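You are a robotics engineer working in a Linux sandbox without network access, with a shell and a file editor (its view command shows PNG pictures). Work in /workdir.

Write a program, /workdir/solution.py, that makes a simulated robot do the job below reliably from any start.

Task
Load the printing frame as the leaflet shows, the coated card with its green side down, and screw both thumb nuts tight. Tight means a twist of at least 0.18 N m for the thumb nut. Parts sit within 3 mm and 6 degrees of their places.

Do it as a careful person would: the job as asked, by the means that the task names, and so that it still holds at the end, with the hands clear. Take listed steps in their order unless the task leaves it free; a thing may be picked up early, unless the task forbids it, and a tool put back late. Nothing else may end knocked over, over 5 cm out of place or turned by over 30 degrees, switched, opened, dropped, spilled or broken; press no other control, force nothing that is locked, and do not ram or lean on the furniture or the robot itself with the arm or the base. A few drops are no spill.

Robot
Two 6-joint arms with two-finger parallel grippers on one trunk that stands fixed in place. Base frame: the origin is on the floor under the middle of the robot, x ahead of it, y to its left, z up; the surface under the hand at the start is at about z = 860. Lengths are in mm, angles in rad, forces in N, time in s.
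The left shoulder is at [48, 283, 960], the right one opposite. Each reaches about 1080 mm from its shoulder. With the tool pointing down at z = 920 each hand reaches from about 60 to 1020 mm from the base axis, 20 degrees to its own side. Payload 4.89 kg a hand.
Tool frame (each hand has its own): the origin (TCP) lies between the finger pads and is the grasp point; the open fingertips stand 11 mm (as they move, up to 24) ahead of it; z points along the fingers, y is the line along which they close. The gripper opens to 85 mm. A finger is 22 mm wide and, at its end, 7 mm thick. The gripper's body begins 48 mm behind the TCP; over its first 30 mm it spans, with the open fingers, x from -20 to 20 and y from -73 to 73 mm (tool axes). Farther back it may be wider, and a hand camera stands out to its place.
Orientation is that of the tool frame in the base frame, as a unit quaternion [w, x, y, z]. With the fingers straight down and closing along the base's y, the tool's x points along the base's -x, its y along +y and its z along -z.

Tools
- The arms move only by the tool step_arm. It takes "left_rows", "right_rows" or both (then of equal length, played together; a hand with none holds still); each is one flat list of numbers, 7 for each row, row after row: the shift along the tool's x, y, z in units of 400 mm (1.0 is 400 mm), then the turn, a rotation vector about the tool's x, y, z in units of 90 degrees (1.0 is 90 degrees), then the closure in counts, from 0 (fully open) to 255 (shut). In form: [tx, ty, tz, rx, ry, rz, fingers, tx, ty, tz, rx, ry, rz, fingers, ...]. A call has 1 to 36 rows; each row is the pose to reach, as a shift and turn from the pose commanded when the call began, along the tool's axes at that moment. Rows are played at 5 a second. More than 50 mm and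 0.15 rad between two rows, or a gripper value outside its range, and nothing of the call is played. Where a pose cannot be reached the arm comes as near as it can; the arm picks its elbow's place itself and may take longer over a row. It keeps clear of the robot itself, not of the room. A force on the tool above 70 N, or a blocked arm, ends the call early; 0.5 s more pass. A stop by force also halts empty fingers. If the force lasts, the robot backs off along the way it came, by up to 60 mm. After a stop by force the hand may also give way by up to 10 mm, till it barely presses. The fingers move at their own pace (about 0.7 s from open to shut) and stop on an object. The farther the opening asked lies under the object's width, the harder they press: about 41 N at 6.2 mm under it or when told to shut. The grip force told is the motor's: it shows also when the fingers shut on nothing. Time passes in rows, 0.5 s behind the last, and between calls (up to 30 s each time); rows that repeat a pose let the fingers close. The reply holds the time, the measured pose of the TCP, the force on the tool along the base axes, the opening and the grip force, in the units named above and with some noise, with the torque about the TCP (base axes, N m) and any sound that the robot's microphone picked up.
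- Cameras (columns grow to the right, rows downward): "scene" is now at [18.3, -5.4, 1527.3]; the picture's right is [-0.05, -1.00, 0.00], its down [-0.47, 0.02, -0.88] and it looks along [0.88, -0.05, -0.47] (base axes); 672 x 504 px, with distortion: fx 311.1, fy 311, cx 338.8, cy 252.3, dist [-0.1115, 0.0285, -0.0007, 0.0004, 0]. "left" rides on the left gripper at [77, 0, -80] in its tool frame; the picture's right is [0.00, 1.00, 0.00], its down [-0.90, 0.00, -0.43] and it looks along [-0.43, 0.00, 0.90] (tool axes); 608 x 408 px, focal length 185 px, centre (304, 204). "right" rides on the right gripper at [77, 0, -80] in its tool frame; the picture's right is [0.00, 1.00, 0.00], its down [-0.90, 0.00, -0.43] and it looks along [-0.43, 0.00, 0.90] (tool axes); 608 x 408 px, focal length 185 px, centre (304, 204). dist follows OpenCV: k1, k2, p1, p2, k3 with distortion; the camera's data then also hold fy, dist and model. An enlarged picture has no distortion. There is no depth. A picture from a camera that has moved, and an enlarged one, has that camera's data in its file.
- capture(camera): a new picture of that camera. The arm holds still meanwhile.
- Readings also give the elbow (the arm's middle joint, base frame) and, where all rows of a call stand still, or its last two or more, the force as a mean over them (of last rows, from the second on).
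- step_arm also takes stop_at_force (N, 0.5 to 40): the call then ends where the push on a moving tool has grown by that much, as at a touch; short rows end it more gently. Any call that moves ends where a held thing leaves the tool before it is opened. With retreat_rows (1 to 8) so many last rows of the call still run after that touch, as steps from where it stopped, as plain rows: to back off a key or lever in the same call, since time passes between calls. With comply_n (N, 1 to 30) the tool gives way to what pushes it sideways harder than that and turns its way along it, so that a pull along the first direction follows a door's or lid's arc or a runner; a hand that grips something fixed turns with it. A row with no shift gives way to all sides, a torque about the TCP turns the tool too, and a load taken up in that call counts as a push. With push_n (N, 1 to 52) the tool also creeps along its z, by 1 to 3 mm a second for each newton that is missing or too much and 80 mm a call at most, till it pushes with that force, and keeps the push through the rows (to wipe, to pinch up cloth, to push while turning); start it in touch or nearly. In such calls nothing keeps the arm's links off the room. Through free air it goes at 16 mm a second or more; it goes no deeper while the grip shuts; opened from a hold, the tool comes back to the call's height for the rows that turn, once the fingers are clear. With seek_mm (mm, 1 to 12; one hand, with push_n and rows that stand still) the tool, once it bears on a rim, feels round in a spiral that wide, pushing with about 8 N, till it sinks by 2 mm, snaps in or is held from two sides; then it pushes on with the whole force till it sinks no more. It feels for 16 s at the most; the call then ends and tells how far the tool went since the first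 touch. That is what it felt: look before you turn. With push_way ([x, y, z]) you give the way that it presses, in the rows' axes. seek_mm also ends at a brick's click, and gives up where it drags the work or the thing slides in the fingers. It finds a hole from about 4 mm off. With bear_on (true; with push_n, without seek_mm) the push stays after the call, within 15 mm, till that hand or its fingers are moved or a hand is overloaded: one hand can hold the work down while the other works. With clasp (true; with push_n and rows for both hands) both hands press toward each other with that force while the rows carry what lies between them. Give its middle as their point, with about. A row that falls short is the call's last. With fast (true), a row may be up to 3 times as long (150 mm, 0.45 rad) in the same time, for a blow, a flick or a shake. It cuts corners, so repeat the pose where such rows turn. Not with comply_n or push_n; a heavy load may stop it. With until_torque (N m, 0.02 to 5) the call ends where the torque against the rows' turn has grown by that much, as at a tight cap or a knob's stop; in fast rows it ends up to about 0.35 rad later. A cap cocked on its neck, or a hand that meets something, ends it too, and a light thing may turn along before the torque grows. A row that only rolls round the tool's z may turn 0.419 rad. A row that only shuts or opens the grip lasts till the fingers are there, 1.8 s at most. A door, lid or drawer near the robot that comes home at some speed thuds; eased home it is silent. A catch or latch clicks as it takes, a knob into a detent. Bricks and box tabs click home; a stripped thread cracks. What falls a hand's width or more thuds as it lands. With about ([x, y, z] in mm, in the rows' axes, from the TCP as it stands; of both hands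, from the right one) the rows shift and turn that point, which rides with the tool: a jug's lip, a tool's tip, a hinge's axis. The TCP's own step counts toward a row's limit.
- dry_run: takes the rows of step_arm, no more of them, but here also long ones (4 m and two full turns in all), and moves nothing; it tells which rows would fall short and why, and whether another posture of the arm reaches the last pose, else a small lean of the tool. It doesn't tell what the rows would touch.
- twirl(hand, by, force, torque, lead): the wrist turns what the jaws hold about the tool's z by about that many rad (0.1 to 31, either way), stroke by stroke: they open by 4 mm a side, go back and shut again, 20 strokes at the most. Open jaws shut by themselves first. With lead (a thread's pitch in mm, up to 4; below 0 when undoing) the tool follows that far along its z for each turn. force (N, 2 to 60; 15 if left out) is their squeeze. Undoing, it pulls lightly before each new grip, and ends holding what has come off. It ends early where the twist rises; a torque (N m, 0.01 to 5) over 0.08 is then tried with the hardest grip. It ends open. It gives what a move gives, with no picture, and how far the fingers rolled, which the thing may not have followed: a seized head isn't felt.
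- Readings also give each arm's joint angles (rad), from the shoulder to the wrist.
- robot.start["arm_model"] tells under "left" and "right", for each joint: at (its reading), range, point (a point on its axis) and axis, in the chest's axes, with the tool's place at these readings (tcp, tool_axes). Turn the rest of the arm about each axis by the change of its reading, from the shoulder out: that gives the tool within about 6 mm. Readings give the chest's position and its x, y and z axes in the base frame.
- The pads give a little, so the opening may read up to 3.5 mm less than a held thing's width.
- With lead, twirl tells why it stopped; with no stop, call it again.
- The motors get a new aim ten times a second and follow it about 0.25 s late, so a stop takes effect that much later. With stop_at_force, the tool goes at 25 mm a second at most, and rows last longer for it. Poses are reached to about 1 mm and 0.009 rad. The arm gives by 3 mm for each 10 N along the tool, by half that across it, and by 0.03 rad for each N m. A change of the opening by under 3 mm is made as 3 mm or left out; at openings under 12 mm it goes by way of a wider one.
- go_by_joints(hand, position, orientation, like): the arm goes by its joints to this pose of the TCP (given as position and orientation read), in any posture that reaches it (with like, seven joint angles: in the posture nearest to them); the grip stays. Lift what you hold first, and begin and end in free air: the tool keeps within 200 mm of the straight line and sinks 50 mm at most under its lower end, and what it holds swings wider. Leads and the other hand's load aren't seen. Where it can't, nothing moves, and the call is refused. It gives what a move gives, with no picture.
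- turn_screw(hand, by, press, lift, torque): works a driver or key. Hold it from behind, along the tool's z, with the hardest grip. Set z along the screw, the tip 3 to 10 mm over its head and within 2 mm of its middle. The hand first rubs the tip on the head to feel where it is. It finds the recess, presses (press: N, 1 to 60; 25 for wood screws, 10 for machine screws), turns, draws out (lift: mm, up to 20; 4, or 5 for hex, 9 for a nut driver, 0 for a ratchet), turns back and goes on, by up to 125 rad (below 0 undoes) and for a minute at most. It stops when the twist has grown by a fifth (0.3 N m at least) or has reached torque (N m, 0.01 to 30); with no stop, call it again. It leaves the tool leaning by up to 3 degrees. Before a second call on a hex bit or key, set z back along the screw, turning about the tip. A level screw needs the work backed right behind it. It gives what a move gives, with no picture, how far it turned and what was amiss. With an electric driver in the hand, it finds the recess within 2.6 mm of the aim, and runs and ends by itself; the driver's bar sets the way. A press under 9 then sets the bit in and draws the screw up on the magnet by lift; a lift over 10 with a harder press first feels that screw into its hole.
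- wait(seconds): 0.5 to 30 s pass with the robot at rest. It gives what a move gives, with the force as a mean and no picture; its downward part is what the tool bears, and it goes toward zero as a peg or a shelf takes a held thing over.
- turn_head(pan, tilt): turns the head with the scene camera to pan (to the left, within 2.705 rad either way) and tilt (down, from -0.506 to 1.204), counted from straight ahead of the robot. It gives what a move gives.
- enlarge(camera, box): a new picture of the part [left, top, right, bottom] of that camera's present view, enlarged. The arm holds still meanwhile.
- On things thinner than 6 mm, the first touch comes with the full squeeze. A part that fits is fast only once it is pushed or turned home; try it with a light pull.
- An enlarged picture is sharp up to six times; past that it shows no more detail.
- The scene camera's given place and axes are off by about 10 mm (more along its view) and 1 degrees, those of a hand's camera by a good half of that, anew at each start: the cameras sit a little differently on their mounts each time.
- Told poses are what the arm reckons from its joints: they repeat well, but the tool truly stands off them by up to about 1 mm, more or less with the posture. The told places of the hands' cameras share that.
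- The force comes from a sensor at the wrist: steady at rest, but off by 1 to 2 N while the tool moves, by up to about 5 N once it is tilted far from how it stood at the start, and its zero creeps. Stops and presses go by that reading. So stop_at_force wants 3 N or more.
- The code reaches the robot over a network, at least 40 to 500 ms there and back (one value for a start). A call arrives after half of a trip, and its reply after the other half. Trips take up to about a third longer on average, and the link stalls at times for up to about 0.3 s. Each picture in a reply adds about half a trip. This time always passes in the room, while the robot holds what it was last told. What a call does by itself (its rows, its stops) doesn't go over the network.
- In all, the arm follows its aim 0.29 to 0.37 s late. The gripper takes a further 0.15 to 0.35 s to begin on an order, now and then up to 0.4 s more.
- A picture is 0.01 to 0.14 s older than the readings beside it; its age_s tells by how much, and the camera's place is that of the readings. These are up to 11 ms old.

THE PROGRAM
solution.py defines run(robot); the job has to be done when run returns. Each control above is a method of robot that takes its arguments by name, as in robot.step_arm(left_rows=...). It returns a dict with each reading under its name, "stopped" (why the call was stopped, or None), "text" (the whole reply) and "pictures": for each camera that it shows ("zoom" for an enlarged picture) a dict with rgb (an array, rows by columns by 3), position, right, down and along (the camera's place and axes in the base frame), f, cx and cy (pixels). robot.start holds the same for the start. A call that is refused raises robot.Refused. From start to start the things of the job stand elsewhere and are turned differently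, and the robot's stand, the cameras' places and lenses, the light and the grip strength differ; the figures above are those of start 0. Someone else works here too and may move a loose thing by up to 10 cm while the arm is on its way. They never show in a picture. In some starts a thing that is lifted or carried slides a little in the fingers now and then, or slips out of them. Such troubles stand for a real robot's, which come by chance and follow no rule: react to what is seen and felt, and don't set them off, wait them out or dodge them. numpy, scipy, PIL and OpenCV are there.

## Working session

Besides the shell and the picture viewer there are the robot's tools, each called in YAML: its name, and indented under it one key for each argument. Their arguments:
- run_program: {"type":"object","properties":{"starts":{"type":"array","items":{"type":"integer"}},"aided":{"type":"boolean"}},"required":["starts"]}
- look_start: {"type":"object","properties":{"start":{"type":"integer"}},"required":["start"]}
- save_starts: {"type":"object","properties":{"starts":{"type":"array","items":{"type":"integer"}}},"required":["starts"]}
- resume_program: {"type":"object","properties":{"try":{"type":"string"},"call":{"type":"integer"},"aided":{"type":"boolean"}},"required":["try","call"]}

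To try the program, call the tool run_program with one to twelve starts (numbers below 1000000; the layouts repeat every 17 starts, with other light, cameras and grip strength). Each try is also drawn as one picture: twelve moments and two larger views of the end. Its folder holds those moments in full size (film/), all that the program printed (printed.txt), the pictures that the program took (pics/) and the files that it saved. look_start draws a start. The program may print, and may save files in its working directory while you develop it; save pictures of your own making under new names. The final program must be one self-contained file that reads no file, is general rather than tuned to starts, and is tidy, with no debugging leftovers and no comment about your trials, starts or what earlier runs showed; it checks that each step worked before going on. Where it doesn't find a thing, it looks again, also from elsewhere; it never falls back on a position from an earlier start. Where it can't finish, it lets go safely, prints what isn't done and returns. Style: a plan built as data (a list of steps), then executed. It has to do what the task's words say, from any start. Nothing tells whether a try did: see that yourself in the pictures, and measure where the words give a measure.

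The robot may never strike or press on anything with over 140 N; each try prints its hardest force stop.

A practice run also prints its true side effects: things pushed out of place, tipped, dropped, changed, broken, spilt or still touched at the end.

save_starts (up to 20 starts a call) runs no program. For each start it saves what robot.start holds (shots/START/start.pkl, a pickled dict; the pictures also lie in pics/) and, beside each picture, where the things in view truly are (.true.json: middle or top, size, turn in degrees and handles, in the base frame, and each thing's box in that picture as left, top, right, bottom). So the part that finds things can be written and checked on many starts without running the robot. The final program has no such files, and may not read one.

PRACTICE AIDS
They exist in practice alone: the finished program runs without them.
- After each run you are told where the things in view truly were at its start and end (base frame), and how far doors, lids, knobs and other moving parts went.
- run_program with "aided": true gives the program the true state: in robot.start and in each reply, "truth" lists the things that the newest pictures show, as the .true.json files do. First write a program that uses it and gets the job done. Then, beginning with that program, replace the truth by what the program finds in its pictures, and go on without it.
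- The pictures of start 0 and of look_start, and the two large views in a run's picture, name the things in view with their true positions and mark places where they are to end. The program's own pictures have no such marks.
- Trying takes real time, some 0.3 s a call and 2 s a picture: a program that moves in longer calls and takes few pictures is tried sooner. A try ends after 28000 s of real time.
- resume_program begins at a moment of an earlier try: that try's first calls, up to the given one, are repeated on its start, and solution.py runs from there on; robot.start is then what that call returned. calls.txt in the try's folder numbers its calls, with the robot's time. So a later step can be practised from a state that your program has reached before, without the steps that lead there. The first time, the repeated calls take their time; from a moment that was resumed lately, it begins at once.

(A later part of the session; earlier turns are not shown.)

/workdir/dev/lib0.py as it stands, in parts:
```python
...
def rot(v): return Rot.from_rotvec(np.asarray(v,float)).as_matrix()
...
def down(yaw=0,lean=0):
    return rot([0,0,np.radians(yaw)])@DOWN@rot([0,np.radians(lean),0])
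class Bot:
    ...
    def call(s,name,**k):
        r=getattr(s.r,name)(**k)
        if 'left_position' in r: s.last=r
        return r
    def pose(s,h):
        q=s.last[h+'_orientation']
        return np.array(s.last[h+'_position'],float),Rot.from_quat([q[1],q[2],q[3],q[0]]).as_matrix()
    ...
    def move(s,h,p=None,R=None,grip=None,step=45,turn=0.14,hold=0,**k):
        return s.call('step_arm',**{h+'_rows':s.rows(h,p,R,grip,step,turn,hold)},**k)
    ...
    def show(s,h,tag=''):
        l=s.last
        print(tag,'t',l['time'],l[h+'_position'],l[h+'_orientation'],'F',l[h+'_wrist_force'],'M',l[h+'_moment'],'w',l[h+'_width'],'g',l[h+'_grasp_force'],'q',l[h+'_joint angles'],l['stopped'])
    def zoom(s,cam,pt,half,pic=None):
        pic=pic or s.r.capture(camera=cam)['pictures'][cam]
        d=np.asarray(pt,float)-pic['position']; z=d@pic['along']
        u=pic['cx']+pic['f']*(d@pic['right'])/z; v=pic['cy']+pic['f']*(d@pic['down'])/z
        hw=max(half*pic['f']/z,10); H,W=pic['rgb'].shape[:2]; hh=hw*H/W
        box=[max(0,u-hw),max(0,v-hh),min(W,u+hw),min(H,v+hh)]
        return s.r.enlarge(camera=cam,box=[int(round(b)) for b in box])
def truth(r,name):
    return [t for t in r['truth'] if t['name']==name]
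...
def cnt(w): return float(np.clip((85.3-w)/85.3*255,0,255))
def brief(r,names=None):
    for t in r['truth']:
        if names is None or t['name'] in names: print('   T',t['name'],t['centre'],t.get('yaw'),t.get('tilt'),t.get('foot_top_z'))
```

View /workdir/pics/m.png

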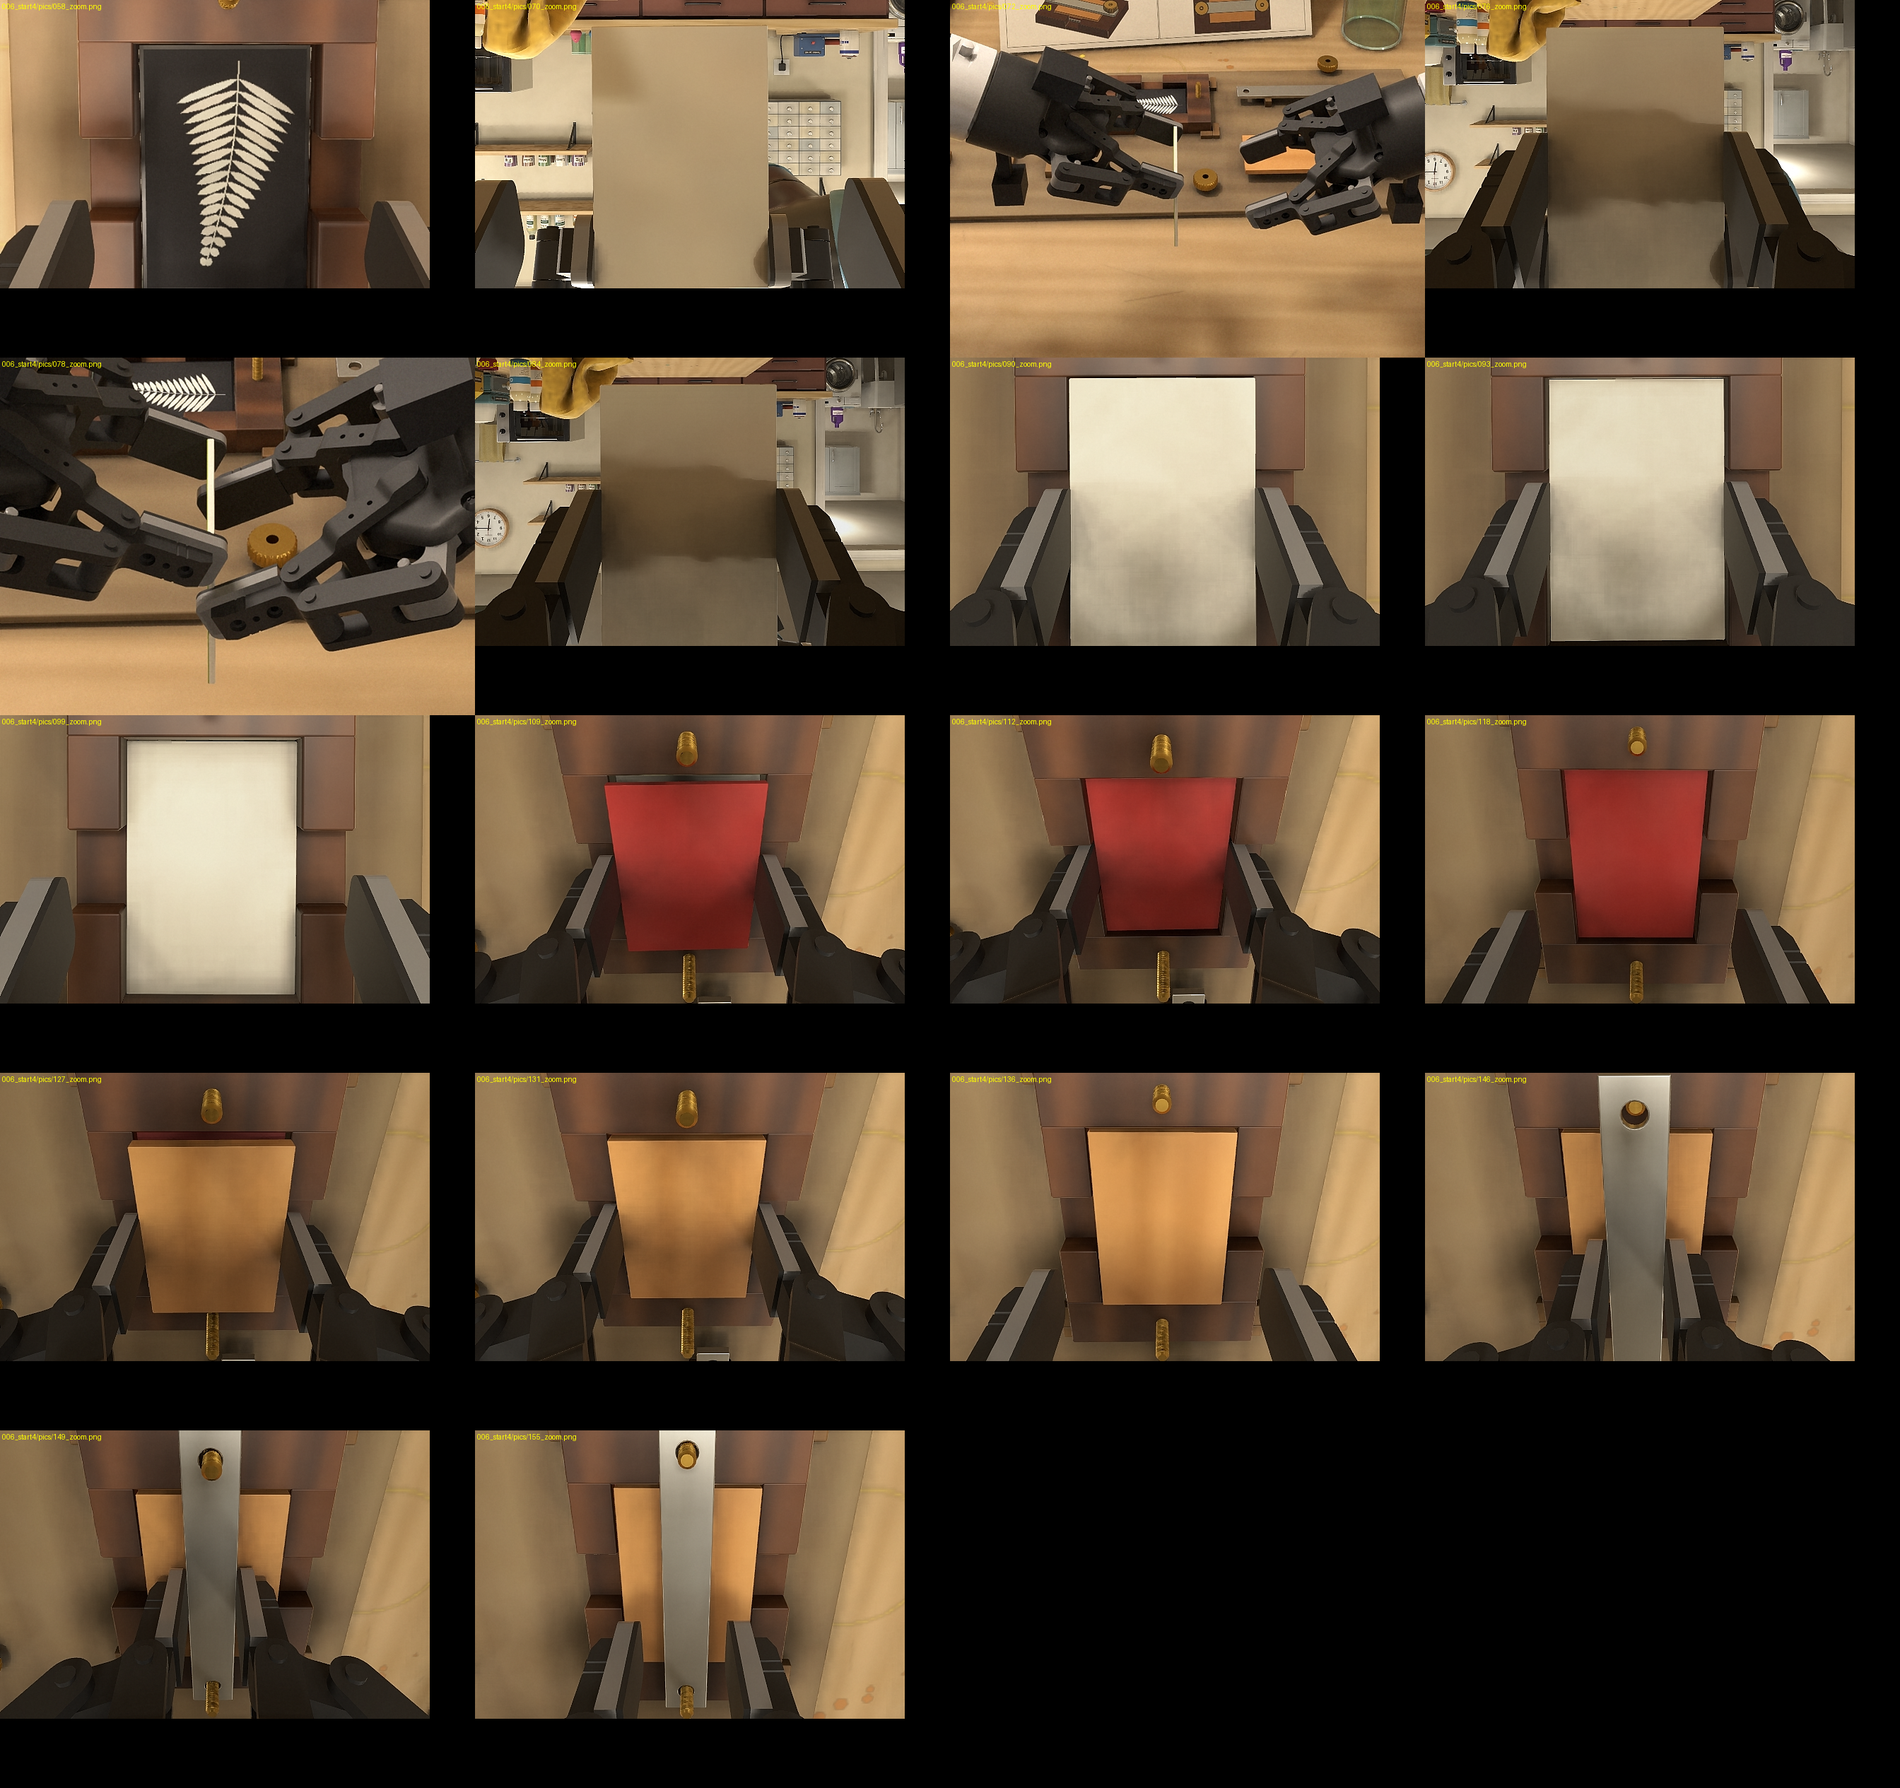

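```bash
cd /workdir
cat > dev/t5.py <<'E'
def say(r):
    print('  stopped:',r['stopped'],'|',[l for l in r['text'].split('\n') if not l.startswith(('left','right','chest','head','time'))])
def run(robot):
    b=Bot(robot); h='right'
    S=np.array([825,-26,907.])
    P=np.array([695,-30,868.])
    R=down(0,0)
    b.move(h,[750,-30,980],R,grip=cnt(42))
    brief(b.zoom(h,P,40),['thumb nut'])
    p=P+[0,0,5+24]
    b.move(h,p+[0,0,40],R,hold=1)
    b.move(h,p,R,step=15,hold=1)
    b.move(h,grip=cnt(22)); b.show(h,'closed')
    b.move(h,p+[0,0,60],R,step=20)
    b.move(h,S+[0,0,29+20],R)
    b.move(h,S+[0,0,29+3],R,step=10,hold=1); b.show(h,'above')
    brief(b.zoom(h,S,30),['thumb nut'])
    r=b.move(h,S+[0,0,29-12],R,step=1.5,stop_at_force=5); b.show(h,'down'); say(r)
    brief(b.zoom(h,S,30),['thumb nut'])
    for i in range(3):
        r=b.call('twirl',hand=h,by=6.3,lead=1.0); b.show(h,'tw'); say(r)
        brief(b.zoom(h,S,30),['thumb nut'])
E
cat dev/lib0.py dev/t5.py > solution.py
```

```text
(no output)
```

resume_program:
  try: "runs/006_start4"
  call: 132
  aided: true

```text
start 4: the program ran to its end; ended at 270 s after 23 calls; force stops 0; side effects: none; picture: runs/007_start4/film.png
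truly, at the start (base frame, mm): glass pane middle [835.0, 275.0, 879.0], turned -90.0 degrees; fern negative middle [730.0, 160.0, 879.0], turned -90.0 degrees; coated card middle [730.0, 275.0, 879.0], turned -90.0 degrees; felt pad middle [730.0, -235.0, 879.0], turned -90.0 degrees; pressure back middle [730.0, -115.0, 881.0], turned -90.0 degrees; pressure bar middle [840.0, -140.0, 880.0], turned -90.0 degrees; thumb nut middle [898.0, -193.0, 875.0], turned 3.0 degrees; thumb nut middle [695.0, -30.0, 875.0], turned 2.0 degrees; printing frame parts board middle [780.0, 20.0, 869.0], turned -90.0 degrees; yellow t-shirt middle [742.0, 470.0, 892.0], its own corners (two of the hem, then the upper outer ends) [[686.0, 432.0, 861.0], [726.0, 453.0, 861.0], [822.0, 422.0, 865.0], [703.0, 561.0, 861.0]], the middle of its top edge [818.0, 517.0, 869.0], 23% lying open; printing frame middle [825.0, 30.0, 887.0], turned -90.0 degrees
truly, at the end (base frame, mm): fern negative middle [824.0, 29.0, 876.0], turned -90.0 degrees; coated card middle [824.0, 30.0, 878.0], turned -90.0 degrees; felt pad middle [824.0, 30.0, 881.0], turned -90.0 degrees; pressure back middle [825.0, 30.0, 886.0], turned -90.0 degrees; pressure bar middle [824.0, 29.0, 891.0], turned -90.0 degrees; thumb nut middle [898.0, -193.0, 875.0], turned 3.0 degrees; thumb nut middle [824.0, -26.0, 903.0], turned 3.0 degrees; printing frame middle [824.0, 30.0, 887.0], turned -90.0 degrees; printing frame parts board middle [780.0, 20.0, 869.0], turned -90.0 degrees; printing frame leaflet middle [1061.0, 31.0, 993.0], turned -85.0 degrees; painting bench top left drawer middle [777.0, 180.0, 730.0], slid to 0.0 (shut 0.0, open 601.0); rinsing jar middle [990.0, -270.0, 910.0], turned 90.0 degrees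; painting bench top right drawer middle [777.0, -280.0, 730.0], slid to 0.0 (shut 0.0, open 601.0); yellow t-shirt middle [742.0, 470.0, 892.0], its own corners (two of the hem, then the upper outer ends) [[686.0, 432.0, 861.0], [726.0, 453.0, 861.0], [822.0, 422.0, 865.0], [703.0, 561.0, 861.0]], the middle of its top edge [818.0, 517.0, 869.0], 23% lying open; painting bench bottom left drawer middle [777.0, 180.0, 612.0], slid to 0.0 (shut 0.0, open 601.0); brush pot middle [1140.0, -270.0, 920.0], turned 90.0 degrees
truly, parts that move: painting bench top left drawer slides from 0 (shut) to 601 (open) mm: 0 at the start, 0 to 0 on the way, 0 at the end; ultrasonic run key slides from 0 (shut) to 4 (open) mm: -0 at the start, -0 to -0 on the way, -0 at the end; painting bench bottom left drawer slides from 0 (shut) to 601 (open) mm: 0 at the start, 0 to 0 on the way, 0 at the end; painting bench top right drawer slides from 0 (shut) to 601 (open) mm: 0 at the start, 0 to 0 on the way, 0 at the end; painting bench bottom right drawer slides from 0 (shut) to 601 (open) mm: 0 at the start, 0 to 0 on the way, 0 at the end
   T thumb nut [898.0, -193.0, 875.0] 3.0 0 [868.0, 883.0]
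   T thumb nut [695.0, -30.0, 875.0] 2.0 0 [868.0, 883.0]
closed t 169.6 [695.1, -29.8, 897.1] [-0.001, -0.002, 1.0, 0.003] F [0.4, 0.3, 0.7] M [-0.03, 0.06, 0.0] w 26.0 g 18.1 q [0.368, 0.689, 0.0, 1.271, 1.96, 1.564, 0.365] None
above t 173.8 [824.6, -26.3, 939.0] [0.003, 0.003, 1.0, -0.003] F [0.3, -0.3, -0.2] M [0.05, 0.03, 0.02] w 26.0 g 17.1 q [0.321, 0.998, 0.0, 0.595, 1.597, 1.578, 0.326] None
   T thumb nut [898.0, -193.0, 875.0] 3.0 0 [868.0, 883.0]
   T thumb nut [825.0, -25.0, 918.0] 2.0 0 [910.0, 925.0]
down t 177.4 [824.7, -26.4, 927.5] [-0.002, -0.002, 1.0, 0.002] F [0.5, -0.5, 1.1] M [0.06, 0.06, -0.02] w 26.0 g 16.9 q [0.318, 1.004, 0.0, 0.614, 1.614, 1.567, 0.314] stopped in row 11 (right hand): the force on the tool changed by as much as was asked; the commanded pose now lies on the row's line, as far along as the tool got
  stopped: stopped in row 11 (right hand): the force on the tool changed by as much as was asked; the commanded pose now lies on the row's line, as far along as the tool got | ["stopped in row 11 (right hand): the force on the tool changed by as much as was asked; the commanded pose now lies on the row's line, as far along as the tool got"]
   T thumb nut [898.0, -193.0, 875.0] 3.0 0 [868.0, 883.0]
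   T thumb nut [825.0, -25.0, 906.0] 2.0 0 [899.0, 914.0]
tw t 207.3 [825.0, -26.3, 926.9] [-0.004, 0.004, 1.0, 0.006] F [0.2, -0.3, 0.2] M [0.05, 0.02, -0.01] w 38.7 g 0.0 q [0.314, 1.005, 0.0, 0.613, 1.613, 1.557, 0.323] None
  stopped: None | ['fingers rolled: 6.301', 'strokes: 4']
   T thumb nut [898.0, -193.0, 875.0] 3.0 0 [868.0, 883.0]
   T thumb nut [824.0, -25.0, 905.0] 2.0 0 [898.0, 913.0]
tw t 238.4 [825.6, -26.9, 926.3] [-0.006, 0.013, 1.0, 0.009] F [0.3, -0.2, 0.2] M [0.04, 0.05, -0.02] w 38.7 g 0.1 q [0.312, 1.007, 0.0, 0.611, 1.613, 1.552, 0.339] None
  stopped: None | ['fingers rolled: 6.301', 'strokes: 4']
   T thumb nut [898.0, -193.0, 875.0] 3.0 0 [868.0, 883.0]
   T thumb nut [825.0, -26.0, 904.0] 2.0 0 [897.0, 912.0]
tw t 269.5 [825.1, -27.3, 925.8] [-0.007, 0.022, 1.0, 0.012] F [0.2, 0.2, 0.2] M [0.0, 0.02, -0.01] w 38.7 g 0.1 q [0.311, 1.002, 0.0, 0.621, 1.618, 1.543, 0.353] None
  stopped: None | ['fingers rolled: 6.301', 'strokes: 4']
   T thumb nut [898.0, -193.0, 875.0] 3.0 0 [868.0, 883.0]
   T thumb nut [824.0, -26.0, 903.0] 3.0 0 [896.0, 911.0]
```

```bash
cd /workdir; tail -1 runs/007_start4/calls.txt; cat > dev/t6.py <<'E'
def say(r):
    print('  |',[l for l in r['text'].split('\n') if not l.startswith(('left','right','chest','head','time'))])
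def run(robot):
    b=Bot(robot); h='right'
    S=np.array([825,-26,907.])
    b.move(h,[824.6,-26,925],down(0))
    r=b.call('twirl',hand=h,by=31,lead=1.0,torque=0.25); b.show(h,'tw'); say(r)
    print(robot.capture(camera=h)['truth'][7])
    # probe
    b.move(h,[824.6,-26,922],down(20))
    b.move(h,grip=255); b.show(h,'shut')
    for i in range(3):
        r=b.move(h,None,b.pose(h)[1]@rot([0,0,0.1]),turn=0.03,until_torque=0.2,hold=2); b.show(h,'probe'); say(r)
        if r['stopped']: break
    r=b.call('wait',seconds=1); b.show(h,'wait')
    b.move(h,grip=cnt(40))
    b.move(h,[800,-60,980],down(0))
    P=np.array([898,-193,868.]); R=down(15,10)
    p=P+[0,0,7]-24*R[:,2]
    b.move(h,p+[0,0,40],R,hold=1)
    b.move(h,p,R,step=15,hold=1)
    b.move(h,grip=cnt(22)); b.show(h,'closed')
    b.move(h,p+[0,0,60],R,step=20)
    S=np.array([824.4,86,907.]); R=down(33,10); p=S+[0,0,7]-24*R[:,2]
    b.move(h,p+[0,0,20],R)
    b.move(h,p+[0,0,3],R,step=10,hold=1); b.show(h,'above')
    brief(b.zoom(h,S,30),['thumb nut'])
    r=b.move(h,p+[0,0,-12],R,step=1.5,stop_at_force=5); b.show(h,'down')
    brief(b.zoom(h,S,30),['thumb nut'])
E
cat dev/lib0.py dev/t6.py > solution.py
```

```text
155 269.8 s enlarge
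```

resume_program:
  try: "runs/007_start4"
  call: 155
  aided: true

```text
start 4: the program crashed; ended at 363 s after 20 calls; force stops 0; side effects: none; picture: runs/008_start4/film.png
truly, at the start (base frame, mm): glass pane middle [835.0, 275.0, 879.0], turned -90.0 degrees; fern negative middle [730.0, 160.0, 879.0], turned -90.0 degrees; coated card middle [730.0, 275.0, 879.0], turned -90.0 degrees; felt pad middle [730.0, -235.0, 879.0], turned -90.0 degrees; pressure back middle [730.0, -115.0, 881.0], turned -90.0 degrees; pressure bar middle [840.0, -140.0, 880.0], turned -90.0 degrees; thumb nut middle [898.0, -193.0, 875.0], turned 3.0 degrees; thumb nut middle [695.0, -30.0, 875.0], turned 2.0 degrees; printing frame parts board middle [780.0, 20.0, 869.0], turned -90.0 degrees; yellow t-shirt middle [742.0, 470.0, 892.0], its own corners (two of the hem, then the upper outer ends) [[686.0, 432.0, 861.0], [726.0, 453.0, 861.0], [822.0, 422.0, 865.0], [703.0, 561.0, 861.0]], the middle of its top edge [818.0, 517.0, 869.0], 23% lying open; printing frame middle [825.0, 30.0, 887.0], turned -90.0 degrees
truly, at the end (base frame, mm): felt pad middle [824.0, 31.0, 881.0], turned -90.0 degrees; pressure back middle [825.0, 30.0, 886.0], turned -90.0 degrees; pressure bar middle [824.0, 30.0, 891.0], turned -90.0 degrees; thumb nut middle [898.0, -193.0, 875.0], turned 3.0 degrees; thumb nut middle [825.0, -25.0, 900.0], turned 36.0 degrees; printing frame middle [825.0, 31.0, 887.0], turned -90.0 degrees; rinsing jar middle [990.0, -270.0, 910.0], turned 90.0 degrees; printing frame parts board middle [780.0, 20.0, 869.0], turned -90.0 degrees; printing frame leaflet middle [1061.0, 31.0, 993.0], turned -85.0 degrees; painting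 bench top right drawer middle [777.0, -280.0, 730.0], slid to 0.0 (shut 0.0, open 601.0); brush pot middle [1140.0, -270.0, 920.0], turned 90.0 degrees; paint rag middle [756.0, -408.0, 861.0], its own corners [[836.0, -480.0, 861.0], [828.0, -332.0, 863.0], [681.0, -338.0, 863.0], [689.0, -485.0, 862.0]], 100% lying open; yellow t-shirt middle [742.0, 470.0, 892.0], its own corners (two of the hem, then the upper outer ends) [[686.0, 432.0, 861.0], [726.0, 453.0, 861.0], [822.0, 422.0, 865.0], [703.0, 561.0, 861.0]], the middle of its top edge [818.0, 517.0, 869.0], 23% lying open; painting bench bottom right drawer middle [777.0, -280.0, 612.0], slid to 0.0 (shut 0.0, open 601.0); painting bench top left drawer middle [777.0, 180.0, 730.0], slid to 0.0 (shut 0.0, open 601.0); airbrush colour cup middle [880.0, 410.0, 876.0], turned 90.0 degrees
truly, parts that move: painting bench top left drawer slides from 0 (shut) to 601 (open) mm: 0 at the start, 0 to 0 on the way, 0 at the end; ultrasonic run key slides from 0 (shut) to 4 (open) mm: -0 at the start, -0 to -0 on the way, -0 at the end; painting bench bottom left drawer slides from 0 (shut) to 601 (open) mm: 0 at the start, 0 to 0 on the way, 0 at the end; painting bench top right drawer slides from 0 (shut) to 601 (open) mm: 0 at the start, 0 to 0 on the way, 0 at the end; painting bench bottom right drawer slides from 0 (shut) to 601 (open) mm: 0 at the start, 0 to 0 on the way, 0 at the end
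g 0.2 q [0.321, 1.011, 0.0, 0.613, 1.616, 1.578, 2.59] None
  | ['fingers rolled: 17.977', 'strokes: 7']
{'name': 'printing frame parts board', 'centre': [780.0, 20.0, 869.0], 'size': [620.0, 240.0, 18.0], 'yaw': -90.0, 'tilt': 0, 'foot_top_z': [860.0, 878.0]}
shut t 343.8 [824.7, -26.4, 922.4] [0.003, -0.174, 0.985, 0.002] F [0.4, -0.3, 0.3] M [0.01, 0.06, -0.02] w 26.0 g 26.3 q [0.318, 0.997, 0.0, 0.644, 1.646, 1.567, -0.031] None
probe t 345.9 [824.7, -26.3, 922.4] [0.003, -0.125, 0.992, 0.002] F [0.4, 0.1, -0.3] M [-0.01, 0.08, 0.0] w 26.0 g 25.6 q [0.318, 0.997, 0.0, 0.644, 1.648, 1.569, 0.068] None
  | []
probe t 347.9 [824.6, -26.3, 922.4] [0.001, -0.076, 0.997, 0.002] F [0.7, -0.1, -0.1] M [0.02, 0.08, 0.0] w 26.0 g 25.5 q [0.318, 1.0, 0.0, 0.635, 1.637, 1.567, 0.166] None
  | []
probe t 349.9 [824.6, -26.2, 922.4] [0.001, -0.023, 1.0, 0.002] F [0.5, -0.1, -0.1] M [0.02, 0.05, 0.02] w 26.0 g 25.8 q [0.318, 1.0, 0.0, 0.635, 1.637, 1.567, 0.272] None
  | []
wait t 351.5 [824.6, -26.2, 922.4] [0.001, -0.023, 1.0, 0.002] F [0.4, -0.3, -0.2] M [0.07, 0.05, 0.01] w 26.0 g 26.0 q [0.318, 1.0, 0.0, 0.635, 1.637, 1.567, 0.272] None
closed t 358.8 [881.9, -169.9, 937.1] [-0.067, -0.108, 0.992, -0.01] F [-0.3, 0.1, 0.4] M [0.0, -0.04, 0.01] w 22.1 g 0.0 q [0.143, 1.237, 0.0, 0.099, 1.201, 1.587, -0.073] None
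above t 362.5 [870.8, -132.1, 938.2] [-0.066, -0.136, 0.988, -0.011] F [0.4, -0.2, 0.2] M [0.05, 0.04, -0.01] w 22.1 g 0.0 q [0.188, 1.274, 0.0, 0.021, 1.161, 1.587, -0.084] None
   T thumb nut [898.0, -193.0, 875.0] 3.0 0 [868.0, 883.0]
   T thumb nut [825.0, -25.0, 900.0] 36.0 0 [893.0, 908.0]
Traceback (most recent call last):
  File "solution.py", line 79, in run
    r=b.move(h,p+[0,0,-12],R,step=1.5,stop_at_force=5); b.show(h,'down')
  File "solution.py", line 32, in move
    return s.call('step_arm',**{h+'_rows':s.rows(h,p,R,grip,step,turn,hold)},**k)
           ~~~~~~^^^^^^^^^^^^^^^^^^^^^^^^^^^^^^^^^^^^^^^^^^^^^^^^^^^^^^^^^^^^^^^^
  File "solution.py", line 14, in call
    r=getattr(s.r,name)(**k)
Refused: rows must be a list of 7 to 252 entries
```

```bash
cd /workdir; head -c 700 runs/008_start4/printed.txt; echo; sed -n '154,170p' runs/008_start4/calls.txt; cat > dev/t7.py <<'E'
def say(r):
    print('  |',[l for l in r['text'].split('\n') if not l.startswith(('left','right','chest','head','time'))])
def run(robot):
    b=Bot(robot); h='right'
    b.move(h,[824.6,-26,922],down(60))
    b.move(h,grip=255); b.show(h,'shut')
    for i in range(20):
        r=b.move(h,None,b.pose(h)[1]@rot([0,0,0.12]),turn=0.04,hold=2)
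        l=b.last; print(i,l['right_joint angles'][6],l['right_moment'],l['right_wrist_force'],l['right_width'],l['right_grasp_force'],[x for x in l['text'].split('\n') if not x.startswith(('left','right','chest','head','time'))],[ (t['yaw'],t['foot_top_z']) for t in truth(l,'thumb nut') if t['centre'][2]>890])
        if abs(l['right_moment'][2])>.45: break
E
cat dev/lib0.py dev/t7.py > solution.py
```

```text
tw t 337.6 [824.9, -26.3, 922.8] [0.003, 0.906, 0.423, -0.004] F [0.5, -0.1, 0.6] M [0.03, 0.09, 0.0] w 38.7 g 0.2 q [0.321, 1.011, 0.0, 0.613, 1.616, 1.578, 2.59] None
  | ['fingers rolled: 17.977', 'strokes: 7']
{'name': 'printing frame parts board', 'centre': [780.0, 20.0, 869.0], 'size': [620.0, 240.0, 18.0], 'yaw': -90.0, 'tilt': 0, 'foot_top_z': [860.0, 878.0]}
shut t 343.8 [824.7, -26.4, 922.4] [0.003, -0.174, 0.985, 0.002] F [0.4, -0.3, 0.3] M [0.01, 0.06, -0.02] w 26.0 g 26.3 q [0.318, 0.997, 0.0, 0.644, 1.646, 1.567, -0.031] None
probe t 345.9 [824.7, -26.3, 922.4] [0.003, -0.125, 0.992, 0.002] F [0.4, 0.1, -0.3] M [-0.01, 0.08, 0.0] w 26.0 g 25.6 q [0.318, 0.997, 0.0, 0.644, 1.648
154 269.6 s capture
155 269.8 s enlarge
156 270.9 s step_arm
157 337.6 s twirl
158 337.7 s capture
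159 342.4 s step_arm
160 343.8 s step_arm
161 345.9 s step_arm
162 347.9 s step_arm
163 349.9 s step_arm
164 351.5 s wait
165 352.9 s step_arm
166 354.1 s step_arm
167 356.0 s step_arm
168 357.2 s step_arm
169 358.8 s step_arm
170 359.8 s step_arm
```

resume_program:
  try: "runs/008_start4"
  call: 158
  aided: true

```text
start 4: the program ran to its end; ended at 365 s after 22 calls; force stops 0; side effects: cf nut1 is still touched; picture: runs/009_start4/film.png
truly, at the start (base frame, mm): glass pane middle [835.0, 275.0, 879.0], turned -90.0 degrees; fern negative middle [730.0, 160.0, 879.0], turned -90.0 degrees; coated card middle [730.0, 275.0, 879.0], turned -90.0 degrees; felt pad middle [730.0, -235.0, 879.0], turned -90.0 degrees; pressure back middle [730.0, -115.0, 881.0], turned -90.0 degrees; pressure bar middle [840.0, -140.0, 880.0], turned -90.0 degrees; thumb nut middle [898.0, -193.0, 875.0], turned 3.0 degrees; thumb nut middle [695.0, -30.0, 875.0], turned 2.0 degrees; printing frame parts board middle [780.0, 20.0, 869.0], turned -90.0 degrees; yellow t-shirt middle [742.0, 470.0, 892.0], its own corners (two of the hem, then the upper outer ends) [[686.0, 432.0, 861.0], [726.0, 453.0, 861.0], [822.0, 422.0, 865.0], [703.0, 561.0, 861.0]], the middle of its top edge [818.0, 517.0, 869.0], 23% lying open; printing frame middle [825.0, 30.0, 887.0], turned -90.0 degrees
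truly, at the end (base frame, mm): fern negative middle [833.0, 5.0, 882.0], turned -91.0 degrees; coated card middle [833.0, 5.0, 884.0], turned -91.0 degrees; felt pad middle [833.0, 5.0, 887.0], turned -91.0 degrees; pressure back middle [834.0, 4.0, 891.0], turned -91.0 degrees; pressure bar middle [833.0, 3.0, 896.0], turned -91.0 degrees; thumb nut middle [903.0, -215.0, 875.0], turned 2.0 degrees; thumb nut middle [832.0, -53.0, 901.0], turned 50.0 degrees; printing frame middle [833.0, 4.0, 893.0], turned -91.0 degrees; printing frame parts board middle [787.0, -3.0, 869.0], turned -91.0 degrees; printing frame leaflet middle [1061.0, 31.0, 993.0], turned -85.0 degrees; rinsing jar middle [990.0, -270.0, 910.0], turned 90.0 degrees; painting bench top right drawer middle [777.0, -280.0, 730.0], slid to 0.0 (shut 0.0, open 601.0); painting bench top left drawer middle [777.0, 180.0, 730.0], slid to 0.0 (shut 0.0, open 601.0); yellow t-shirt middle [742.0, 470.0, 892.0], its own corners (two of the hem, then the upper outer ends) [[686.0, 432.0, 861.0], [726.0, 453.0, 861.0], [822.0, 422.0, 865.0], [703.0, 561.0, 861.0]], the middle of its top edge [818.0, 517.0, 869.0], 23% lying open; paint rag middle [756.0, -408.0, 861.0], its own corners [[836.0, -480.0, 861.0], [828.0, -332.0, 863.0], [681.0, -338.0, 863.0], [689.0, -485.0, 862.0]], 100% lying open; brush pot middle [1140.0, -270.0, 920.0], turned 90.0 degrees
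truly, parts that move: painting bench top left drawer slides from 0 (shut) to 601 (open) mm: 0 at the start, 0 to 0 on the way, 0 at the end; painting bench top right drawer slides from 0 (shut) to 601 (open) mm: 0 at the start, 0 to 0 on the way, 0 at the end; painting bench bottom left drawer slides from 0 (shut) to 601 (open) mm: 0 at the start, 0 to 0 on the way, 0 at the end; painting bench bottom right drawer slides from 0 (shut) to 601 (open) mm: 0 at the start, 0 to 0 on the way, 0 at the end
shut t 340.8 [824.9, -27.5, 922.2] [0.002, 0.98, 0.198, -0.004] F [0.7, 0.5, 0.4] M [0.01, 0.11, -0.01] w 26.0 g 25.8 q [0.318, 1.011, 0.0, 0.614, 1.616, 1.573, 3.063] None
0 3.061 [-0.13, 0.03, -0.02] [-1.0, 2.4, 0.2] 26.0 25.1 [] [(53.0, [893.0, 908.0])]
1 3.058 [-0.03, 0.03, -0.02] [-1.4, 4.7, 0.3] 26.0 25.5 [] [(53.0, [893.0, 908.0])]
2 3.06 [0.08, 0.11, -0.02] [-0.8, 7.6, 0.4] 26.0 26.1 [] [(53.0, [893.0, 908.0])]
3 3.063 [0.05, 0.07, 0.03] [-1.0, 7.8, 0.1] 26.0 25.9 [] [(53.0, [893.0, 909.0])]
4 3.06 [-0.07, 0.05, -0.03] [-1.7, 6.7, 0.2] 26.0 26.2 [] [(52.0, [893.0, 909.0])]
5 3.061 [0.08, 0.07, 0.01] [-2.9, 6.1, 0.4] 26.0 25.5 [] [(52.0, [893.0, 909.0])]
6 3.061 [0.12, 0.06, 0.0] [-1.7, 6.9, 0.1] 26.0 26.0 [] [(52.0, [893.0, 909.0])]
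7 3.058 [-0.04, 0.1, -0.03] [-2.6, 6.3, -0.2] 26.0 25.6 [] [(52.0, [893.0, 909.0])]
8 3.061 [0.07, 0.06, 0.01] [-0.6, 6.7, 0.1] 26.0 25.3 [] [(52.0, [893.0, 909.0])]
9 3.058 [-0.01, 0.11, -0.02] [-2.6, 7.0, 0.5] 26.0 25.5 [] [(52.0, [893.0, 909.0])]
10 3.063 [0.05, 0.08, 0.01] [-2.8, 7.4, 0.5] 26.0 25.8 [] [(51.0, [893.0, 909.0])]
11 3.058 [0.01, 0.07, -0.03] [-2.8, 6.7, 0.1] 26.0 25.5 [] [(51.0, [893.0, 910.0])]
12 3.063 [-0.03, 0.08, 0.0] [-1.8, 5.7, 0.3] 26.0 25.7 [] [(51.0, [893.0, 910.0])]
13 3.06 [0.03, 0.04, -0.02] [-1.2, 7.1, 0.1] 26.0 26.3 [] [(51.0, [893.0, 910.0])]
14 3.063 [0.07, 0.09, 0.02] [-1.5, 8.0, 1.5] 26.0 25.9 [] [(50.0, [893.0, 910.0])]
15 3.058 [0.01, 0.06, 0.01] [-1.3, 6.3, 0.1] 26.0 25.9 [] [(50.0, [893.0, 910.0])]
16 3.061 [0.03, 0.07, 0.03] [-2.8, 7.3, 0.3] 26.0 25.7 [] [(50.0, [892.0, 910.0])]
17 3.061 [0.03, 0.11, 0.01] [-1.2, 8.0, 1.6] 26.0 25.9 [] [(50.0, [892.0, 910.0])]
18 3.06 [0.01, 0.03, -0.03] [-1.6, 7.8, 1.0] 26.0 25.4 [] [(50.0, [892.0, 910.0])]
19 3.058 [0.03, 0.02, -0.01] [-1.1, 9.1, 1.3] 26.0 25.9 [] [(50.0, [892.0, 910.0])]
```

```bash
cd /workdir
cat > dev/t7.py <<'E'
def extra(l): return [x for x in l['text'].split('\n') if not x.startswith(('left','right','chest','head','time'))]
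def run(robot):
    b=Bot(robot); h='right'
    b.move(h,[824.6,-26,922],down(-45))
    b.move(h,[824.6,-26,922],down(60))
    b.move(h,grip=255); b.show(h,'shut')
    for i in range(24):
        r=b.move(h,None,b.pose(h)[1]@rot([0,0,0.12]),turn=0.04,hold=2)
        l=b.last; print(i,l['right_joint angles'][6],l['right_moment'],l['right_wrist_force'],l['right_grasp_force'],extra(l),[ (t['yaw'],t['foot_top_z']) for t in truth(l,'thumb nut') if t['centre'][2]>890])
        if abs(l['right_moment'][2])>.5 or np.linalg.norm(l['right_wrist_force'])>5: break
    b.move(h,grip=cnt(40))
E
cat dev/lib0.py dev/t7.py > solution.py
```

```text
(no output)
```

resume_program:
  try: "runs/008_start4"
  call: 158
  aided: true

```text
start 4: the program ran to its end; ended at 394 s after 28 calls; force stops 0; side effects: none; picture: runs/010_start4/film.png
truly, at the start (base frame, mm): glass pane middle [835.0, 275.0, 879.0], turned -90.0 degrees; fern negative middle [730.0, 160.0, 879.0], turned -90.0 degrees; coated card middle [730.0, 275.0, 879.0], turned -90.0 degrees; felt pad middle [730.0, -235.0, 879.0], turned -90.0 degrees; pressure back middle [730.0, -115.0, 881.0], turned -90.0 degrees; pressure bar middle [840.0, -140.0, 880.0], turned -90.0 degrees; thumb nut middle [898.0, -193.0, 875.0], turned 3.0 degrees; thumb nut middle [695.0, -30.0, 875.0], turned 2.0 degrees; printing frame parts board middle [780.0, 20.0, 869.0], turned -90.0 degrees; yellow t-shirt middle [742.0, 470.0, 892.0], its own corners (two of the hem, then the upper outer ends) [[686.0, 432.0, 861.0], [726.0, 453.0, 861.0], [822.0, 422.0, 865.0], [703.0, 561.0, 861.0]], the middle of its top edge [818.0, 517.0, 869.0], 23% lying open; printing frame middle [825.0, 30.0, 887.0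], turned -90.0 degrees
truly, at the end (base frame, mm): pressure back middle [825.0, 30.0, 886.0], turned -90.0 degrees; pressure bar middle [825.0, 30.0, 891.0], turned -90.0 degrees; thumb nut middle [898.0, -193.0, 875.0], turned 3.0 degrees; thumb nut middle [824.0, -25.0, 900.0], turned -113.0 degrees; printing frame middle [824.0, 31.0, 887.0], turned -90.0 degrees; printing frame parts board middle [780.0, 20.0, 869.0], turned -90.0 degrees; printing frame leaflet middle [1061.0, 31.0, 993.0], turned -85.0 degrees; painting bench top left drawer middle [777.0, 180.0, 730.0], slid to 0.0 (shut 0.0, open 601.0); rinsing jar middle [990.0, -270.0, 910.0], turned 90.0 degrees; painting bench top right drawer middle [777.0, -280.0, 730.0], slid to 0.0 (shut 0.0, open 601.0); yellow t-shirt middle [742.0, 470.0, 892.0], its own corners (two of the hem, then the upper outer ends) [[686.0, 432.0, 861.0], [726.0, 453.0, 861.0], [822.0, 422.0, 865.0], [703.0, 561.0, 861.0]], the middle of its top edge [818.0, 517.0, 869.0], 23% lying open; painting bench bottom left drawer middle [777.0, 180.0, 612.0], slid to 0.0 (shut 0.0, open 601.0); paint rag middle [756.0, -408.0, 861.0], its own corners [[836.0, -480.0, 861.0], [828.0, -332.0, 863.0], [681.0, -338.0, 863.0], [689.0, -485.0, 862.0]], 100% lying open; brush pot middle [1140.0, -270.0, 920.0], turned 90.0 degrees; painting bench bottom right drawer middle [777.0, -280.0, 612.0], slid to 0.0 (shut 0.0, open 601.0); ultrasonic run key middle [971.0, 358.0, 890.0], slid to -0.0 (shut 0.0, open 4.0)
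truly, parts that move: painting bench top left drawer slides from 0 (shut) to 601 (open) mm: 0 at the start, 0 to 0 on the way, 0 at the end; painting bench top right drawer slides from 0 (shut) to 601 (open) mm: 0 at the start, 0 to 0 on the way, 0 at the end; painting bench bottom left drawer slides from 0 (shut) to 601 (open) mm: 0 at the start, 0 to 0 on the way, 0 at the end; painting bench bottom right drawer slides from 0 (shut) to 601 (open) mm: 0 at the start, 0 to 0 on the way, 0 at the end; ultrasonic run key slides from 0 (shut) to 4 (open) mm: -0 at the start, -0 to -0 on the way, -0 at the end
shut t 345.9 [824.7, -26.2, 922.1] [0.002, -0.501, 0.866, -0.001] F [1.2, -0.6, 0.3] M [0.02, 0.08, -0.01] w 25.5 g 25.5 q [0.319, 0.998, 0.0, 0.639, 1.642, 1.571, -0.73] None
0 -0.606 [0.04, 0.04, 0.0] [0.1, -3.1, 0.1] 25.6 [] [(45.0, [893.0, 908.0])]
1 -0.49 [0.09, 0.03, 0.0] [0.3, -0.7, -0.1] 25.4 [] [(39.0, [893.0, 908.0])]
2 -0.367 [-0.01, 0.1, 0.01] [0.6, 0.2, 0.5] 25.9 [] [(32.0, [893.0, 908.0])]
3 -0.248 [0.02, 0.06, 0.0] [0.4, -0.2, 0.1] 25.9 [] [(25.0, [893.0, 908.0])]
4 -0.131 [0.07, 0.03, 0.0] [0.3, -0.5, 0.3] 25.9 [] [(18.0, [893.0, 908.0])]
5 -0.005 [0.06, -0.02, 0.01] [-0.1, -0.3, 0.4] 25.7 [] [(11.0, [893.0, 908.0])]
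6 0.117 [-0.01, 0.11, 0.01] [0.7, 0.2, 0.5] 25.4 [] [(4.0, [893.0, 908.0])]
7 0.232 [-0.01, 0.08, 0.0] [0.5, -0.1, -0.1] 25.7 [] [(-3.0, [893.0, 908.0])]
8 0.354 [-0.05, 0.08, -0.01] [0.5, 0.3, 0.4] 25.9 [] [(-10.0, [893.0, 908.0])]
9 0.473 [0.04, 0.06, 0.0] [0.4, -0.2, 0.1] 26.0 [] [(-16.0, [893.0, 908.0])]
10 0.592 [0.05, 0.03, 0.02] [0.2, -0.4, 0.1] 25.9 [] [(-23.0, [893.0, 908.0])]
11 0.712 [0.0, 0.06, 0.01] [0.5, 0.1, 0.2] 26.1 [] [(-30.0, [893.0, 908.0])]
12 0.833 [0.05, 0.09, 0.01] [0.7, -0.4, 0.2] 25.4 [] [(-37.0, [893.0, 908.0])]
13 0.953 [-0.1, -0.02, 0.0] [2.9, 0.6, -0.2] 26.0 [] [(-44.0, [893.0, 908.0])]
14 1.075 [-0.08, 0.08, 0.01] [0.7, 0.6, 0.2] 26.3 [] [(-51.0, [893.0, 908.0])]
15 1.192 [-0.05, 0.03, 0.0] [0.4, 0.4, -0.2] 25.7 [] [(-58.0, [893.0, 908.0])]
16 1.314 [-0.05, 0.1, 0.0] [0.9, 0.4, -0.3] 25.5 [] [(-65.0, [893.0, 909.0])]
17 1.433 [-0.08, 0.01, 0.02] [3.5, 0.8, -0.3] 25.8 [] [(-71.0, [893.0, 908.0])]
18 1.557 [-0.05, 0.12, 0.0] [1.0, 0.4, -0.1] 25.6 [] [(-79.0, [893.0, 908.0])]
19 1.676 [0.04, 0.11, -0.03] [1.1, -0.2, 0.1] 25.7 [] [(-85.0, [893.0, 908.0])]
20 1.794 [0.01, 0.04, -0.01] [0.6, 0.1, -0.1] 25.8 [] [(-92.0, [893.0, 908.0])]
21 1.911 [-0.05, 0.1, 0.01] [1.0, 0.4, 0.1] 25.8 [] [(-99.0, [893.0, 909.0])]
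22 2.037 [-0.01, 0.08, -0.01] [0.7, 0.2, 0.3] 25.7 [] [(-106.0, [893.0, 908.0])]
23 2.155 [-0.07, -0.03, 0.01] [1.0, 0.1, 0.0] 25.6 [] [(-113.0, [893.0, 909.0])]
```

```bash
cd /workdir; tail -1 runs/010_start4/calls.txt; cat > dev/t7.py <<'E'
def extra(l): return [x for x in l['text'].split('\n') if not x.startswith(('left','right','chest','head','time'))]
def run(robot):
    b=Bot(robot); h='right'
    for k in range(3):
      b.move(h,[824.6,-26,921.5],down(0))
      b.move(h,[824.6,-26,921.5],down(120))
      b.move(h,grip=255); b.show(h,'shut')
      for i in range(36):
        r=b.move(h,None,b.pose(h)[1]@rot([0,0,0.12]),turn=0.04,hold=2)
        l=b.last
        if abs(l['right_moment'][2])>.04 or i%8==0: print(i,l['right_joint angles'][6],l['right_moment'],l['right_wrist_force'],l['right_grasp_force'],extra(l),[ (t['yaw'],t['foot_top_z']) for t in truth(l,'thumb nut') if t['centre'][2]>890])
        if abs(l['right_moment'][2])>.6 or np.linalg.norm(l['right_wrist_force'])>6: 
            b.move(h,grip=cnt(40)); return
      b.move(h,grip=cnt(40))
E
cat dev/lib0.py dev/t7.py > solution.py
```

```text
186 393.8 s step_arm
```

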